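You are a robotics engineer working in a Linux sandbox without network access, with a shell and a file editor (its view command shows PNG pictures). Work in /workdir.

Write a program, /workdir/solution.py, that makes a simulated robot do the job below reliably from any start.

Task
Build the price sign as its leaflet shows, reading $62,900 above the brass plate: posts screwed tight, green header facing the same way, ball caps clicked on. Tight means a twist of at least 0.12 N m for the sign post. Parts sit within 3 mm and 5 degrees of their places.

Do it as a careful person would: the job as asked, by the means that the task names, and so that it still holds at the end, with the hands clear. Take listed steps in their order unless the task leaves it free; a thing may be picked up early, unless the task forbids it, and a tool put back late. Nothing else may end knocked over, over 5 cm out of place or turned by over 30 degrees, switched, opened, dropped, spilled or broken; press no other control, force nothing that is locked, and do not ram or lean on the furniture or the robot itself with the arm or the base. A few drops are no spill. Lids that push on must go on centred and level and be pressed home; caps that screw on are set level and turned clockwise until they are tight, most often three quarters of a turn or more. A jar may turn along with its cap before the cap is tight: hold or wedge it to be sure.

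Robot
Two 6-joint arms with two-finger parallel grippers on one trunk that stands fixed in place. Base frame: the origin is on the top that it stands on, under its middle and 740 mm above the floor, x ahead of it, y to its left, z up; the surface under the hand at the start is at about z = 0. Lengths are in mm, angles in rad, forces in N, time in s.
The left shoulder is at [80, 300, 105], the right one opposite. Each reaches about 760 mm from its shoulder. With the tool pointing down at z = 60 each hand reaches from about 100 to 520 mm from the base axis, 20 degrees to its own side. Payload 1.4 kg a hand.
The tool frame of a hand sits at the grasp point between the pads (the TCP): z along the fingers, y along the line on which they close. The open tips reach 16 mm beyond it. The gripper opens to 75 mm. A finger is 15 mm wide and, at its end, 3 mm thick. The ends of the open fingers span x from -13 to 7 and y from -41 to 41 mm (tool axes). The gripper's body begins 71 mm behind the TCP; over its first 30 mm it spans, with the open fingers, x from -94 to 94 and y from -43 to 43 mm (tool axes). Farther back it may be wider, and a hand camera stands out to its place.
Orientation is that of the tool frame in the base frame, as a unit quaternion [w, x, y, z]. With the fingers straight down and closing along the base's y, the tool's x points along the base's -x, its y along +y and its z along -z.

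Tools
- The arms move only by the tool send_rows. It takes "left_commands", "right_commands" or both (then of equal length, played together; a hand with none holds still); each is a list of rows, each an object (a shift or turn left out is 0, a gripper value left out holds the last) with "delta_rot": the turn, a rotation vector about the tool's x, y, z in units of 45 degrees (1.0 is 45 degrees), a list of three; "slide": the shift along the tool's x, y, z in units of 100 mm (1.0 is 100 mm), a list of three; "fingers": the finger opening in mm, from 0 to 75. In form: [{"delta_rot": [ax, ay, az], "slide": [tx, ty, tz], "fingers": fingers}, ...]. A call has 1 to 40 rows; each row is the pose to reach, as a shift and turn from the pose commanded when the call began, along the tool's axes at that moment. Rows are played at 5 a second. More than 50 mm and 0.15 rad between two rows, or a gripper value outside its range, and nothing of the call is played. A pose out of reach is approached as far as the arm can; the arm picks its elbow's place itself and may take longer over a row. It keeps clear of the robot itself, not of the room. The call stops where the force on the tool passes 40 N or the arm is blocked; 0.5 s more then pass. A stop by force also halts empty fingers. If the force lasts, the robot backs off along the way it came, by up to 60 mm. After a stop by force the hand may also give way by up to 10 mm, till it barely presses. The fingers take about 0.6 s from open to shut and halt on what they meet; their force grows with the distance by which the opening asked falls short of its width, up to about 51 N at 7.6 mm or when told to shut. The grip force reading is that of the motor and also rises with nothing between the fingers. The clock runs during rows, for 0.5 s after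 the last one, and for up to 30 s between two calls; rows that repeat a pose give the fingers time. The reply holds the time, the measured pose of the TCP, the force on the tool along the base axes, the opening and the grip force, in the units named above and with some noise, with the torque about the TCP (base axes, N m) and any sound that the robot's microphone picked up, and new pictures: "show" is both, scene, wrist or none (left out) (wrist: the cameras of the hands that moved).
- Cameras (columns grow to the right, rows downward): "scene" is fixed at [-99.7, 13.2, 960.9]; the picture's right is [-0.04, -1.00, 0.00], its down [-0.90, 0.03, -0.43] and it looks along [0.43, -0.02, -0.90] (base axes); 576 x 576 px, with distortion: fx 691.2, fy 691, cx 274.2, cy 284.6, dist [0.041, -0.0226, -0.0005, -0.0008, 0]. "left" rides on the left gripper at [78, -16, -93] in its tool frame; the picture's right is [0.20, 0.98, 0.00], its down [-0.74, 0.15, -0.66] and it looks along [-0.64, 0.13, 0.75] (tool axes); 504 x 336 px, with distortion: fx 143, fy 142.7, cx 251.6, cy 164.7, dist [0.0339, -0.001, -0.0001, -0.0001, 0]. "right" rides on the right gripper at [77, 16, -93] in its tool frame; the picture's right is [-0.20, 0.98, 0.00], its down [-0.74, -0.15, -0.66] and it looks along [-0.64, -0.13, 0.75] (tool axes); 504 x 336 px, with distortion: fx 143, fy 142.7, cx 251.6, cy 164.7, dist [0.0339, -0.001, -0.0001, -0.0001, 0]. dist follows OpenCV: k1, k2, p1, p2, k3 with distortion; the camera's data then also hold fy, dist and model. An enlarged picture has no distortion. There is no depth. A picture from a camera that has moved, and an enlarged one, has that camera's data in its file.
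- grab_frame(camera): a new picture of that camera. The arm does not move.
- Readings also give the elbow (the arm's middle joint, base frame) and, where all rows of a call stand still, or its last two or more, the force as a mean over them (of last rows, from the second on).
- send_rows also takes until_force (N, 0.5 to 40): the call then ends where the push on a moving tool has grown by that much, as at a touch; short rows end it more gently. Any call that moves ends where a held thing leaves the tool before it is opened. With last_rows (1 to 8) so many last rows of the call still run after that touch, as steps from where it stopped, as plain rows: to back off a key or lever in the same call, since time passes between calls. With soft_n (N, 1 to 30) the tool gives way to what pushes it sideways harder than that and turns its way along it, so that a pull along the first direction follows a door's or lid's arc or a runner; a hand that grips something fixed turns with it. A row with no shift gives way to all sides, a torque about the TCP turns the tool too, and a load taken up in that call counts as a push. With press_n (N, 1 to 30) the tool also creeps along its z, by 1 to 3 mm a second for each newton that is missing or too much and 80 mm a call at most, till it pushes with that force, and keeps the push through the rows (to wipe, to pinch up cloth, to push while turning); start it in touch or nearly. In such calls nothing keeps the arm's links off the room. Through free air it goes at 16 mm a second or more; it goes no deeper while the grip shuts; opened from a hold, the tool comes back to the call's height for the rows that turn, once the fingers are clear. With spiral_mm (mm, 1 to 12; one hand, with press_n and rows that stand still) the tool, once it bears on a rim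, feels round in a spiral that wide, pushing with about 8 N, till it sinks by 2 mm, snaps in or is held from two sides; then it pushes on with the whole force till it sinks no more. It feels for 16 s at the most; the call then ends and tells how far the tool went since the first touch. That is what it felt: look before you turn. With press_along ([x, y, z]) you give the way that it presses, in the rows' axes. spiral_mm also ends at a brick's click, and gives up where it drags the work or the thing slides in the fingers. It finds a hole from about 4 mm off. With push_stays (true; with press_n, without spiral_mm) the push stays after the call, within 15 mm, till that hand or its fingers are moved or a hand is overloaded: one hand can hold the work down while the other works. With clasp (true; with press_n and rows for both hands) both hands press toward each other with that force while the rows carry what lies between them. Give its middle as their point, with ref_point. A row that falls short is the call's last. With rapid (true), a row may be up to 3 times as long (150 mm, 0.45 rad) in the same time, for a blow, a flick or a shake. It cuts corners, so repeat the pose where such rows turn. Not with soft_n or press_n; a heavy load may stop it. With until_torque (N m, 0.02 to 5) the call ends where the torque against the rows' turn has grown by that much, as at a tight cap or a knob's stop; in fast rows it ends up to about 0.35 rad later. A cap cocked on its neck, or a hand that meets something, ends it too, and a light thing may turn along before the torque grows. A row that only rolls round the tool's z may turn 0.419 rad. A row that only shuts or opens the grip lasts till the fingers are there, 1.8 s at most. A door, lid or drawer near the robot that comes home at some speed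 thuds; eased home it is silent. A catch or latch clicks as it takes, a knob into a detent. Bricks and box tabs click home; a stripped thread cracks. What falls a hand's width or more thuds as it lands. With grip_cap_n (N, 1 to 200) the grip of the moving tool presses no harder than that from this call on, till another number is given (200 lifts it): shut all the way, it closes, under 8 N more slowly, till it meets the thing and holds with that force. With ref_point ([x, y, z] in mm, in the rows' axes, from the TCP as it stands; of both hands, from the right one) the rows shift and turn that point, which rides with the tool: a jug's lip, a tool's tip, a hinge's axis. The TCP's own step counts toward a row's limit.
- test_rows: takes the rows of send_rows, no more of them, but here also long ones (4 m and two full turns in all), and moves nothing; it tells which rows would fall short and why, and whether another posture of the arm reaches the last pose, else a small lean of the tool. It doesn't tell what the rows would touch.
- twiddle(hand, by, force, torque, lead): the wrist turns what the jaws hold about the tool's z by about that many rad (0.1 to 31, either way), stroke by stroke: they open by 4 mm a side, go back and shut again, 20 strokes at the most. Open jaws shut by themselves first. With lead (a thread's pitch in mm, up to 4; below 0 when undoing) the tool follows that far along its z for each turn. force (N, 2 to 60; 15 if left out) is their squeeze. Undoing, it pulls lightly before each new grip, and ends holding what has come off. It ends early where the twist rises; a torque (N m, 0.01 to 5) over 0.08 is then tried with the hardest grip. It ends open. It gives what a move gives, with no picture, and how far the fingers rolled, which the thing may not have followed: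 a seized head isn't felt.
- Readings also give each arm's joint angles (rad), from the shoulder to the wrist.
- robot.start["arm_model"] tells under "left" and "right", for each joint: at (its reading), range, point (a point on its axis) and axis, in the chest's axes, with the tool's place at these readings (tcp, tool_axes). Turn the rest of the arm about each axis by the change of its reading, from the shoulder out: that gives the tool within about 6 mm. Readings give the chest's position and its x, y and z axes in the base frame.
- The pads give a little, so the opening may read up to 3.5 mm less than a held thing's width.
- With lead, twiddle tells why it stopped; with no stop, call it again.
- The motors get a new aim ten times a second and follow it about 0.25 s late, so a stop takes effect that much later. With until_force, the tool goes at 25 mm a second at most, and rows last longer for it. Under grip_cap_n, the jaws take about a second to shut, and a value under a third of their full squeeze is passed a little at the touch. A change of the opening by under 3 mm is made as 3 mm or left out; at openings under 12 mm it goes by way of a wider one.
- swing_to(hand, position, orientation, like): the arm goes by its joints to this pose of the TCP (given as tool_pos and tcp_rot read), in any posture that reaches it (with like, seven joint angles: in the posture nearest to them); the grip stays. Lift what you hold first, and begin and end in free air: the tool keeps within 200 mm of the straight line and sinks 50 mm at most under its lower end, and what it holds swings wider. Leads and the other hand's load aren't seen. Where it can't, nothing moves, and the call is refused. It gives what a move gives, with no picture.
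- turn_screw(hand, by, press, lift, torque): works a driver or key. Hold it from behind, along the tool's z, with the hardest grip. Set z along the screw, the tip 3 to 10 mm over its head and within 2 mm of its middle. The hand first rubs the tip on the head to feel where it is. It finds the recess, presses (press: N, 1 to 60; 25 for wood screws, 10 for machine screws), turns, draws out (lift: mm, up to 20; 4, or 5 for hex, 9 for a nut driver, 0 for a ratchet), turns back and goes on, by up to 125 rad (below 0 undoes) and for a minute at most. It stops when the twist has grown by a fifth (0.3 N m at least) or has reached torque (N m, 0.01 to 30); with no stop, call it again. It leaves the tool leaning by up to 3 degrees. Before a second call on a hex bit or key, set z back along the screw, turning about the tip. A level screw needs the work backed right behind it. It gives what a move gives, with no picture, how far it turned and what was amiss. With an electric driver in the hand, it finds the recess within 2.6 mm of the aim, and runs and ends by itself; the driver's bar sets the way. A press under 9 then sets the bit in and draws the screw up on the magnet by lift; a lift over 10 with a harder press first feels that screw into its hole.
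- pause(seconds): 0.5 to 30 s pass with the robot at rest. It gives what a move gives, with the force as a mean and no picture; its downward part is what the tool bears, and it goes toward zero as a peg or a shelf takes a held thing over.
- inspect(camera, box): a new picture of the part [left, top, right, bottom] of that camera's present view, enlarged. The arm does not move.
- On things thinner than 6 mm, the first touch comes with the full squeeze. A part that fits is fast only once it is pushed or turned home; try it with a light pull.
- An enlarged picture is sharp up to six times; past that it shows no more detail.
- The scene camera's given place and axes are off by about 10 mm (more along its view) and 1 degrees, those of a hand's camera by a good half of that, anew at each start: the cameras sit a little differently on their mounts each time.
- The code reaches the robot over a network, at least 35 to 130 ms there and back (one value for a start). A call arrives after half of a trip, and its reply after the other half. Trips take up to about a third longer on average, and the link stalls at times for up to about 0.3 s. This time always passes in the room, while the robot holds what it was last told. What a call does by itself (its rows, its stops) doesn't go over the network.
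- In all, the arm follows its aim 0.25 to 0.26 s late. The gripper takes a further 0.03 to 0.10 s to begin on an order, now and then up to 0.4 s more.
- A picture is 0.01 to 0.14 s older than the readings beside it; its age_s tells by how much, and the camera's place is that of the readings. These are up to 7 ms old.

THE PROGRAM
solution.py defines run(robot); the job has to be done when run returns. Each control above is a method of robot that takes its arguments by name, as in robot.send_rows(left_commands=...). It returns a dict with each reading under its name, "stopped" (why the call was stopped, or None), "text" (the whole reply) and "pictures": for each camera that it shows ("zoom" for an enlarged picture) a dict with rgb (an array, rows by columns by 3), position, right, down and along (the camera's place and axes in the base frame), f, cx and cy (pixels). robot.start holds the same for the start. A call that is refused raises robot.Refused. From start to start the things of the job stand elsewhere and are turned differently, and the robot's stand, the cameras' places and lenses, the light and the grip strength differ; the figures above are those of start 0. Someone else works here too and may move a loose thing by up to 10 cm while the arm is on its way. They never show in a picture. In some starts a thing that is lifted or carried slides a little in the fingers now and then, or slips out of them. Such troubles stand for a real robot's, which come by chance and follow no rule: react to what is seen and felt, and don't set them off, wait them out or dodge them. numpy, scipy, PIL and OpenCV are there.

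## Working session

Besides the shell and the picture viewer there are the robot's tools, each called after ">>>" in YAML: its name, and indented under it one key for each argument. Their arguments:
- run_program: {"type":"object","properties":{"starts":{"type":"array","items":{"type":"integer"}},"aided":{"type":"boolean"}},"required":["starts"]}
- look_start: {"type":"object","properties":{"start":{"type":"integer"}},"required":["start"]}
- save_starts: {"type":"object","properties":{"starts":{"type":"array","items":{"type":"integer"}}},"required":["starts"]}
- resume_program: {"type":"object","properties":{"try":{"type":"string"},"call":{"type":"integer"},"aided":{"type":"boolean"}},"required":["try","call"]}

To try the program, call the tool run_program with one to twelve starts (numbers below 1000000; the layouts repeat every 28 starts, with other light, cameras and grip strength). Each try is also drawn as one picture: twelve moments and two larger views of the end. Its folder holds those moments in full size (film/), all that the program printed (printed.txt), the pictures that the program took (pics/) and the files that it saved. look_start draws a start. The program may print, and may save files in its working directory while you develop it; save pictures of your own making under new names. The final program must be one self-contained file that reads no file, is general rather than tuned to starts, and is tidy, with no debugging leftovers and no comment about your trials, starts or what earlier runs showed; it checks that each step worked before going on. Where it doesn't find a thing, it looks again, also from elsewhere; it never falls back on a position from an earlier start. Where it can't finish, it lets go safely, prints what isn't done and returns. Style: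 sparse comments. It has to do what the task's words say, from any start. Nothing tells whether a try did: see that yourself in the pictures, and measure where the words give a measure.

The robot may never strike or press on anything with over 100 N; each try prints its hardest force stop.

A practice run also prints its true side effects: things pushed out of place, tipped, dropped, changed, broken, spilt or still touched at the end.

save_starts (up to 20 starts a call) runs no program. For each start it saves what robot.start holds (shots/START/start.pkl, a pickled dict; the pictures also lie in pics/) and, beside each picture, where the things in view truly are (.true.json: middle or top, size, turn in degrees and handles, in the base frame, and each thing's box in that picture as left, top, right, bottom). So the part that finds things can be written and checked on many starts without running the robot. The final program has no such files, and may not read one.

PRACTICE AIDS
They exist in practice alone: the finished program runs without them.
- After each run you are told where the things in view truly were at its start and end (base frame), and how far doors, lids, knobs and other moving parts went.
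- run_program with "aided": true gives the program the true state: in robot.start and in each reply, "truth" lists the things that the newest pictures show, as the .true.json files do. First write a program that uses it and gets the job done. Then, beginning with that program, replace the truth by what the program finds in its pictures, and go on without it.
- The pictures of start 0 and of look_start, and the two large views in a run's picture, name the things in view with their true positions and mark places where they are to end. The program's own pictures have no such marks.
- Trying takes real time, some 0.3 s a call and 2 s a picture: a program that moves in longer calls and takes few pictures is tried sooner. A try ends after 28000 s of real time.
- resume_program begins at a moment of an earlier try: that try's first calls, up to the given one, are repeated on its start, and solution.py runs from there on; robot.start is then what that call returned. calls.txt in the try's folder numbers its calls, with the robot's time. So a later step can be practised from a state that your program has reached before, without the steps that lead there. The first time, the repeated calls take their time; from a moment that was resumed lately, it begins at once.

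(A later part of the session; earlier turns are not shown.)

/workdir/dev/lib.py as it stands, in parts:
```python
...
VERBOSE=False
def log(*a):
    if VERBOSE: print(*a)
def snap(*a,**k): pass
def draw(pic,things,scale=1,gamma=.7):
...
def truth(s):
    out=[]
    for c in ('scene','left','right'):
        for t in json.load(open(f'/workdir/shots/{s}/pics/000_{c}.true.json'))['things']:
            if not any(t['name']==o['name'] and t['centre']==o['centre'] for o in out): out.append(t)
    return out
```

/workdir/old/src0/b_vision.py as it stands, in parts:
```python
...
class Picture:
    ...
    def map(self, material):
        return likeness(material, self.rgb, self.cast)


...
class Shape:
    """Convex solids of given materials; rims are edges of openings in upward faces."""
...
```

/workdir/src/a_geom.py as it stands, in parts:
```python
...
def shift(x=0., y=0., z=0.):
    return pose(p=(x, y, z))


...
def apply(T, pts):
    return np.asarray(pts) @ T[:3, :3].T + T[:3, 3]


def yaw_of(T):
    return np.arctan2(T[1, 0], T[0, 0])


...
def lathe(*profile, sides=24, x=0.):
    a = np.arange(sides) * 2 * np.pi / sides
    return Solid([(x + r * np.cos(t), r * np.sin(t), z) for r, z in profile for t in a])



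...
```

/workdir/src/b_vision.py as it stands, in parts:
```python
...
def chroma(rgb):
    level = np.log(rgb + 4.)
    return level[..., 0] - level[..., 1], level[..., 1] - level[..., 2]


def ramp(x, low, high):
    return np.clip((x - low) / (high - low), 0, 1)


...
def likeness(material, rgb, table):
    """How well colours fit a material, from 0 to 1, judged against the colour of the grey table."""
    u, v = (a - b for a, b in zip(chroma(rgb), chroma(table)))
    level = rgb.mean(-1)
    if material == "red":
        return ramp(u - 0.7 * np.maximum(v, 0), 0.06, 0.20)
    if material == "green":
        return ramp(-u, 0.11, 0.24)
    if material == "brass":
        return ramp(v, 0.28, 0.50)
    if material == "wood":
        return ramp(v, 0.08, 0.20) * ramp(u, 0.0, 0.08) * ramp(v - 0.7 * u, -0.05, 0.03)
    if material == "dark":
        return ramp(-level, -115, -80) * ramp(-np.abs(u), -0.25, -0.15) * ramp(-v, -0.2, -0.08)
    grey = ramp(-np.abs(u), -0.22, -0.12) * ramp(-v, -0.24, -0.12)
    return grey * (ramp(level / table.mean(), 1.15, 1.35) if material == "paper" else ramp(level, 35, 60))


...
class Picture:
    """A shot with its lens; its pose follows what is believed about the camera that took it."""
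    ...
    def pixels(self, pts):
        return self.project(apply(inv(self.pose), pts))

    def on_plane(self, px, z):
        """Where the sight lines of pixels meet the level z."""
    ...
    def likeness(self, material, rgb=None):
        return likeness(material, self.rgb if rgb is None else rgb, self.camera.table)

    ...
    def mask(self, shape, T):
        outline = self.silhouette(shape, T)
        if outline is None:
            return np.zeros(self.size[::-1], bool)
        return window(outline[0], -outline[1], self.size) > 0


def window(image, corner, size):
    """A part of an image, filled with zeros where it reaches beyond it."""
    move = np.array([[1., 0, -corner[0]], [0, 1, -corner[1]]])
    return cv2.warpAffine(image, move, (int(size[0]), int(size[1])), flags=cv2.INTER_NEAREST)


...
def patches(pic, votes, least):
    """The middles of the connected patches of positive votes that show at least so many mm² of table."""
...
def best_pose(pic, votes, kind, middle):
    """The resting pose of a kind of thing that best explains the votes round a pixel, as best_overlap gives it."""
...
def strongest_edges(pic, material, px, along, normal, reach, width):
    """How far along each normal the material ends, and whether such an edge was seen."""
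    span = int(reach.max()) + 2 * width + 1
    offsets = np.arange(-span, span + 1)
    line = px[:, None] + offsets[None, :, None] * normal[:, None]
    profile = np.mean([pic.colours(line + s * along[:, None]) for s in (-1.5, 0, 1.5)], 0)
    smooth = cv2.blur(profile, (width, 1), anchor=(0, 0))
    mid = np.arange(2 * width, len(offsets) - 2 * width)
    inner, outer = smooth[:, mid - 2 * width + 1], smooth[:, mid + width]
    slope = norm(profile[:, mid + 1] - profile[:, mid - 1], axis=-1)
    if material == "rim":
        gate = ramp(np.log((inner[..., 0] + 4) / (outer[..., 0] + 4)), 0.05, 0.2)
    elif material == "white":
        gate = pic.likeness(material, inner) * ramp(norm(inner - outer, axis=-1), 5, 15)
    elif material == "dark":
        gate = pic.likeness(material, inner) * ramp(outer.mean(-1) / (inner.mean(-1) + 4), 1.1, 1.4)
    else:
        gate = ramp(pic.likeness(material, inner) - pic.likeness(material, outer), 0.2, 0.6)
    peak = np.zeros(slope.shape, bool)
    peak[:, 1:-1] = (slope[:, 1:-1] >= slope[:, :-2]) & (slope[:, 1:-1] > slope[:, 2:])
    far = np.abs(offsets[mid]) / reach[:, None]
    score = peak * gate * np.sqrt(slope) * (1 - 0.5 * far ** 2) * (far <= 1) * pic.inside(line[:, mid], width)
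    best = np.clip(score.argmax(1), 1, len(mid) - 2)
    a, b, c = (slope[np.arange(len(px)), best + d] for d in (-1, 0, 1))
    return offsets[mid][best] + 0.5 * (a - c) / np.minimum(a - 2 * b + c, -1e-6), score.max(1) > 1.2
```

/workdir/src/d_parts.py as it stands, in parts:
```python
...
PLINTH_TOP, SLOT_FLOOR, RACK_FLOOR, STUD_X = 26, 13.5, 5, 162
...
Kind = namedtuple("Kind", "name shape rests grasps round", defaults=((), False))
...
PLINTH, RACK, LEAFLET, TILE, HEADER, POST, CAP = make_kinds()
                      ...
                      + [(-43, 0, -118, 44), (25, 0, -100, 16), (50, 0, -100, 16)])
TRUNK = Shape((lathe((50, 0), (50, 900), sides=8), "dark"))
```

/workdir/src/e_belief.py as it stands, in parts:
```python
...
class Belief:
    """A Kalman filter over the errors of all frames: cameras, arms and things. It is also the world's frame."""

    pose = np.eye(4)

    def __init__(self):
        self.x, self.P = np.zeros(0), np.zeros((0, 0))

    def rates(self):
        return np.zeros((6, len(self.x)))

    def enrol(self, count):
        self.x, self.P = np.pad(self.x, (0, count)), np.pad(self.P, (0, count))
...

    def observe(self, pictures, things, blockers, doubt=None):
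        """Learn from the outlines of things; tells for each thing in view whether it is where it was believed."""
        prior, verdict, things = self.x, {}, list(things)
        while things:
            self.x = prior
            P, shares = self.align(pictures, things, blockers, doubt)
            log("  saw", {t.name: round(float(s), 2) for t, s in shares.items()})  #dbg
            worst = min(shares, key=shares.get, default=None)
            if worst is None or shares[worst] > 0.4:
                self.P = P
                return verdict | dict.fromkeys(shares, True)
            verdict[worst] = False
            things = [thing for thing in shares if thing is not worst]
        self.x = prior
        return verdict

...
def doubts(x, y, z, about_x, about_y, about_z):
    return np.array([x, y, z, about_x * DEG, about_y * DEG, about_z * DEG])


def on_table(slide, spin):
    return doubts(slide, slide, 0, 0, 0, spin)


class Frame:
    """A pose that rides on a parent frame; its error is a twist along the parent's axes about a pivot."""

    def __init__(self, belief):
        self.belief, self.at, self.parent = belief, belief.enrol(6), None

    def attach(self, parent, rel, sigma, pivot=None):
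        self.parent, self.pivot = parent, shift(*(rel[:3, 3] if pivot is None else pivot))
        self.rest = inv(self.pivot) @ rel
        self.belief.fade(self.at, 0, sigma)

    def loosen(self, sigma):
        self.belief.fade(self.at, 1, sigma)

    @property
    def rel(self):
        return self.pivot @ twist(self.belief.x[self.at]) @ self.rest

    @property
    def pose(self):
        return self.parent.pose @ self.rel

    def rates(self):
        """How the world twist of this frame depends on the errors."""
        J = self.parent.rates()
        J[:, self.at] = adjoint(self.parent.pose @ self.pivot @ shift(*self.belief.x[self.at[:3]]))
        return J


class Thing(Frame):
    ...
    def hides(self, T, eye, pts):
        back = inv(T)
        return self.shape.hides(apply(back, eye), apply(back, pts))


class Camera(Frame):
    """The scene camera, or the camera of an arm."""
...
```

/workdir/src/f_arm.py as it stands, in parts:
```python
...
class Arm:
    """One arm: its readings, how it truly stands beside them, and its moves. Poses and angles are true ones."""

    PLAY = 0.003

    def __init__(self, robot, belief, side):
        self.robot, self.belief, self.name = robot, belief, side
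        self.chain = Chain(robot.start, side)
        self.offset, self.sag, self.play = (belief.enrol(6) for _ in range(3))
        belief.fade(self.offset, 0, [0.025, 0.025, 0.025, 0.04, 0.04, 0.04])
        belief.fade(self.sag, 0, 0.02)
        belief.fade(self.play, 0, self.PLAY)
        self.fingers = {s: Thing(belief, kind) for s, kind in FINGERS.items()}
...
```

View /workdir/v/a.png

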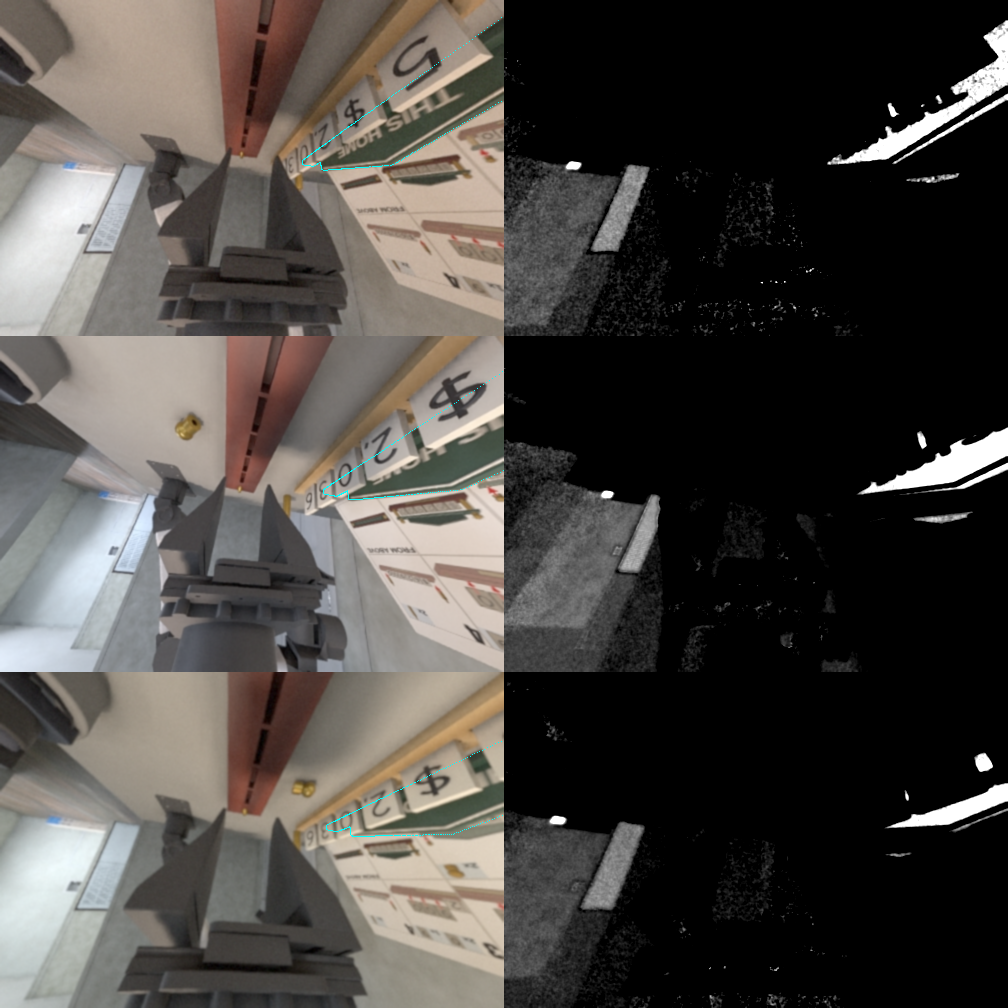

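```bash
cd /workdir; python3 - <<'E'
s=open('src/b_vision.py').read()
s=s.replace("return ramp(-u, 0.11, 0.24)","return ramp(0.5 * np.minimum(v, 0.15) - u, 0.11, 0.24)")
s=s.replace('''    else:
        gate = ramp(pic.likeness(material, inner) - pic.likeness(material, outer), 0.2, 0.6)
''','''    else:
        gate = ramp(pic.likeness(material, inner) - pic.likeness(material, outer), 0.2, 0.6)
    if material == "green":
        greener = ramp(chroma(outer)[0] - chroma(inner)[0], 0.01, 0.06)
        gate = np.maximum(gate, 0.7 * greener * ramp(outer.mean(-1) / (inner.mean(-1) + 4), 1.1, 1.4))
''')
open('src/b_vision.py','w').write(s)
E
cat > src/g_bench.py <<'E'


# ---------------------------------------------------------------- finding the things

class Trouble(Exception):
    """A step did not work out."""


class Bench:
    """The cameras, the arms and the things on the table."""

    def __init__(self, robot):
        self.robot, self.belief = robot, Belief()
        self.arms = [Arm(robot, self.belief, side) for side in ("left", "right")]
        self.scene = Camera(self.belief, "scene", robot.start["pictures"]["scene"])
        self.plinth, self.rack, self.leaflet, self.header, self.trunk = (
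            Thing(self.belief, kind) for kind in (PLINTH, RACK, LEAFLET, HEADER, TRUNK))
        self.posts, self.caps, self.tiles = ([Thing(self.belief, kind) for _ in range(count)]
                                             for kind, count in ((POST, 2), (CAP, 2), (TILE, 8)))
        self.trunk.attach(self.belief, np.eye(4), 0)
        for k, tile in enumerate(self.tiles):
            tile.attach(self.rack, rack_slot(k), IN_SLOT)
        self.things = [self.leaflet, self.plinth, self.rack, self.header, *self.posts, *self.caps, *self.tiles]

    def located(self):
        return [thing for thing in self.things if thing.located] + [self.trunk]

    def blockers(self):
        return self.located() + [part for arm in self.arms for part in (arm, *arm.fingers.values())]

    def shoot(self, camera, reply=None):
        if not reply or camera.name not in reply["pictures"]:
            reply = self.robot.grab_frame(camera=camera.name)
        return Picture(reply["pictures"][camera.name], camera)

    def zoom(self, camera, pts, most=6., border=1.15):
        """An enlarged picture that takes in the points."""
        size = camera.lens.size
        px = np.clip(camera.lens.pixels(pts), 0, size)
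        half = size * np.clip((border * np.ptp(px, axis=0) / size).max(), 1 / most, 0.99) / 2
        middle = np.clip((px.min(0) + px.max(0)) / 2, half, size - half)
        corners = np.r_[middle - half, middle + half].round().astype(int)
        return Picture(self.robot.inspect(camera=camera.name, box=corners.tolist())["pictures"]["zoom"], camera)

    def observe(self, pictures, things, doubt=None):
        verdict = self.belief.observe(pictures, [t for t in things if t.located], self.blockers(), doubt)
        snap(pictures, [t for t in things if t.located], self)  #dbg
        return verdict

    def hidden(self, eye, pts, but):
        return np.any([b.hides(b.pose, eye, pts) for b in self.blockers() if b not in but], 0)

    def unexplained(self, pic):
        """A mask of the pixels that show free table within the job's area, or things not yet located."""
        grid = np.mgrid[4:pic.size[1]:8, 4:pic.size[0]:8][::-1].transpose(1, 2, 0)
        spots = pic.on_plane(grid.reshape(-1, 2), 30)
        free = (spots[:, 0] > -30) & (norm(spots, axis=1) < 1100)
        if self.leaflet.located:
            free &= (apply(inv(self.leaflet.pose), spots)[:, 1] < 45) & (np.abs(spots[:, 1]) < 520)
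        for part in self.arms:
            free &= ~part.hides(part.pose, pic.pose[:3, 3], spots)
        free = cv2.resize(free.reshape(grid.shape[:2]).astype(np.uint8), None, fx=8, fy=8, interpolation=cv2.INTER_NEAREST)
        free = window(free, (0, 0), pic.size) > 0
        for thing in self.located():
            if thing not in (self.leaflet, self.trunk):
                free &= cv2.dilate(pic.mask(thing.shape, thing.pose).astype(np.uint8), np.ones((5, 5))) == 0
        return free

    def votes(self, pic, kind):
        material = "paper" if kind is TILE else kind.shape.material
        against = 0.15 if kind in (RACK, LEAFLET) else 0.5
        return ((pic.likeness(material) - against) / (1 - against) * self.unexplained(pic)).astype(np.float32)

    def search(self, pic):
        """Locate those missing things that the picture shows."""
        for thing in (self.leaflet, self.plinth, self.rack, self.header):
            if not thing.located:
                self.search_large(pic, thing)
        for group in (self.posts + self.caps, self.tiles):
            tried = []
            for _ in range(10):
                missing = [thing for thing in group if thing.parent is None]
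                if not missing:
                    break
                spots = [px for px in patches(pic, self.votes(pic, missing[0].kind), 110)
                         if all(norm(px - old) > 3 for old in tried)]
                if not spots:
                    break
                tried.append(spots[0])
                self.search_small(pic, spots[0], missing)

    def search_large(self, pic, thing):
        votes = self.votes(pic, thing.kind)
        trials = [best_pose(pic, votes, thing.kind, px) for px in patches(pic, votes, 1000)[:3]]
        for gain, fill, T in sorted(trials, key=lambda trial: -trial[0])[:2]:
            log("large", thing.name, round(gain), round(fill, 2), T[:3, 3].round(), round(yaw_of(T) / DEG))  #dbg
            if fill < 0.2:
                continue
            thing.attach(self.belief, T, on_table(40, 4))
            if thing is self.leaflet:
                return
            if self.observe([self.zoom(pic.camera, apply(T, thing.shape.pts))], [thing], doubts(4, 2, 2, 1, 0.7, 1)).get(thing):
                return
            thing.parent = None

    def search_small(self, pic, px, missing):
        spot = pic.on_plane(px, 30)
        if not within_job(spot):
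            return
        close = self.zoom(pic.camera, spot + 45 * np.r_[np.eye(3), -np.eye(3)], most=6 if pic.camera is self.scene else 3)
        votes = self.votes(close, missing[0].kind)
        kinds = [TILE] if missing[0].kind is TILE else [POST, CAP]
        gain, fill, T, kind = max(((*best_pose(close, votes, kind, close.pixels(spot)), kind) for kind in kinds),
                                  key=lambda trial: trial[0])
        thing = next((thing for thing in missing if thing.kind is kind), None)
        log("small", kind.name, round(gain), round(fill, 2), T[:3, 3].round(), T[:3, 2].round(2))  #dbg
        if thing and fill > 0.5:
            thing.attach(self.belief, T, on_table(40, 8), apply(T, thing.shape.centre))
            if not self.observe([close], [thing], doubts(1, 1, 1, 3, 3, 3)).get(thing):
                thing.parent = None


def within_job(spot):
    return abs(spot[1]) < 520 and 0 < spot[0] < 620
E
python3 - <<'E'
s=open('/workdir/src/d_parts.py').read()
s=s.replace('''TRUNK = Shape((lathe((50, 0), (50, 900), sides=8), "dark"))
''','''TRUNK = Kind("trunk", Shape((lathe((50, 0), (50, 500), sides=8), "dark")), ())


def rack_slot(k):
    return shift((k - 3.5) * 52, 0, RACK_FLOOR)


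def plinth_slot(k):
    return shift((k - 2.5) * 47, 0, SLOT_FLOOR)
''')
open('/workdir/src/d_parts.py','w').write(s)
s=open('/workdir/src/e_belief.py').read()
s=s.replace('''    pose = np.eye(4)
''','''    pose, located = np.eye(4), True
''').replace('''    return doubts(slide, slide, 0, 0, 0, spin)
''','''    return doubts(slide, slide, 0, 0, 0, spin)


IN_SLOT = doubts(0.4, 0.4, 0.3, 1.5, 0.3, 0.7)
''').replace('''    @property
    def rel(self):''','''    @property
    def located(self):
        return self.parent is not None and self.parent.located

    @property
    def rel(self):''')
open('/workdir/src/e_belief.py','w').write(s)
s=open('/workdir/src/f_arm.py').read()
s=s.replace("    PLAY = 0.003\n","    PLAY, located = 0.003, True\n")
open('/workdir/src/f_arm.py','w').write(s)
E
cat > dev/t15.py <<'E'
exec(open('dev/lib.py').read())
class Fake:
    def __init__(s,st): s.start=st
    def inspect(s,camera,box):
        sh=s.start['pictures'][camera];b=np.array(box,float);k=sh['rgb'].shape[1]/(b[2]-b[0])
        M=np.array([[k,0,-k*(b[0]-.5)-.5],[0,k,-k*(b[1]-.5)-.5]])
        z=dict(sh,rgb=cv2.warpAffine(sh['rgb'],M,sh['rgb'].shape[1::-1],flags=cv2.INTER_CUBIC),f=sh['f']*k,fy=sh['fy']*k,cx=(sh['cx']-b[0])*k,cy=(sh['cy']-b[1])*k)
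        return dict(pictures=dict(zoom=z))
ims=[];S=list(map(int,sys.argv[1:])) or range(28);VERBOSE=len(S)<4
for s in S:
    st=pickle.load(open(f'shots/{s}/start.pkl','rb'));b=Bench(Fake(st));pic=b.shoot(b.scene,st);t0=time.time();b.search(pic)
    tr=truth(s);out=[]
    for t in b.things[:8]:
        if not t.located: out.append(t.name+' MISSING');continue
        c=apply(t.pose,t.shape.centre);m=[x for x in tr if t.name in x['name']]
        if t is b.leaflet: out.append('leaf %d %d %d'%(*t.pose[:2,3],yaw_of(t.pose)/DEG))
        if m: out.append('%s %d'%(t.name,min(norm(c[:2]-x['centre'][:2]) for x in m)))
    print(s,'%.1fs'%(time.time()-t0),*out,sep=' | ')
    ims.append(draw(pic,[t for t in b.things if t.located]))
grid([cv2.resize(i,None,fx=.7,fy=.7,interpolation=cv2.INTER_AREA) if len(S)>6 else i for i in ims],min(5,len(S)))
E
python3 dev/t15.py 2>&1 | tail -40
```

```text
0 | 1.8s | leaf 515 111 -90 | plinth 4 | rack MISSING | header 7 | post 6 | post MISSING | cap MISSING | cap MISSING
1 | 1.8s | leaf 499 -45 -88 | plinth 32 | header 35 | post 29 | post MISSING | cap 41 | cap 31
2 | 1.9s | leaf 523 55 -90 | plinth 20 | header 21 | post MISSING | post MISSING | cap 19 | cap MISSING
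3 | 1.3s | leaf 533 -60 -88 | plinth 18 | header 15 | post MISSING | post MISSING | cap 21 | cap MISSING
4 | 2.0s | leaf 503 -33 -88 | plinth 11 | header 14 | post MISSING | post MISSING | cap 10 | cap MISSING
5 | 1.5s | leaf 505 -25 -93 | plinth 19 | header 20 | post 19 | post MISSING | cap 21 | cap 21
6 | 1.6s | leaf 510 -4 -92 | plinth 10 | header 7 | post MISSING | post MISSING | cap 8 | cap MISSING
7 | 2.0s | leaf 485 -9 -92 | plinth 13 | header 13 | post 13 | post MISSING | cap 14 | cap 14
8 | 1.4s | leaf 530 29 -88 | plinth 20 | header 25 | post MISSING | post MISSING | cap 24 | cap MISSING
9 | 1.7s | leaf 541 -31 -86 | plinth 3 | header 3 | post 3 | post MISSING | cap 3 | cap 3
10 | 1.3s | leaf 529 -13 -90 | plinth 11 | header 13 | post MISSING | post MISSING | cap 10 | cap MISSING
11 | 1.6s | leaf 517 14 -86 | plinth 14 | header 14 | post MISSING | post MISSING | cap 14 | cap 13
12 | 1.9s | leaf 527 -29 -92 | plinth 10 | header 12 | post 10 | post MISSING | cap 10 | cap 9
13 | 2.1s | leaf 471 -12 -86 | plinth 15 | header 16 | post 16 | post MISSING | cap 17 | cap 14
14 | 1.7s | leaf 499 -8 -91 | plinth 15 | header 14 | post MISSING | post MISSING | cap 13 | cap MISSING
15 | 1.6s | leaf 515 -28 -90 | plinth 20 | header 19 | post MISSING | post MISSING | cap 20 | cap 20
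16 | 1.6s | leaf 539 -98 -88 | plinth 5 | header 9 | post MISSING | post MISSING | cap 6 | cap 12
17 | 1.9s | leaf 502 6 -87 | plinth 18 | header 17 | post MISSING | post MISSING | cap 12 | cap MISSING
18 | 1.3s | leaf 525 -20 -88 | plinth 32 | header 34 | post MISSING | post MISSING | cap 32 | cap MISSING
19 | 1.8s | leaf 510 -56 -95 | plinth 23 | header 23 | post MISSING | post MISSING | cap 25 | cap 22
20 | 1.5s | leaf 530 -91 -88 | plinth 3 | header 6 | post MISSING | post MISSING | cap 5 | cap MISSING
21 | 1.5s | leaf 516 -129 -87 | plinth 18 | header 21 | post 24 | post MISSING | cap MISSING | cap MISSING
22 | 1.7s | leaf 546 22 -88 | plinth 3 | header 5 | post 6 | post MISSING | cap 5 | cap MISSING
23 | 1.6s | leaf 529 -20 -90 | plinth 10 | header 9 | post MISSING | post MISSING | cap 11 | cap 8
24 | 1.5s | leaf 521 -60 -88 | plinth 16 | header 19 | post 20 | post MISSING | cap 18 | cap 17
25 | 1.4s | leaf 509 -56 -90 | plinth 16 | header 18 | post 21 | post MISSING | cap 13 | cap 16
26 | 1.3s | leaf 553 -98 -89 | plinth 4 | header 4 | post MISSING | post MISSING | cap 5 | cap MISSING
27 | 1.6s | leaf 542 -13 -89 | plinth 11 | header 11 | post MISSING | post MISSING | cap 11 | cap MISSING
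```

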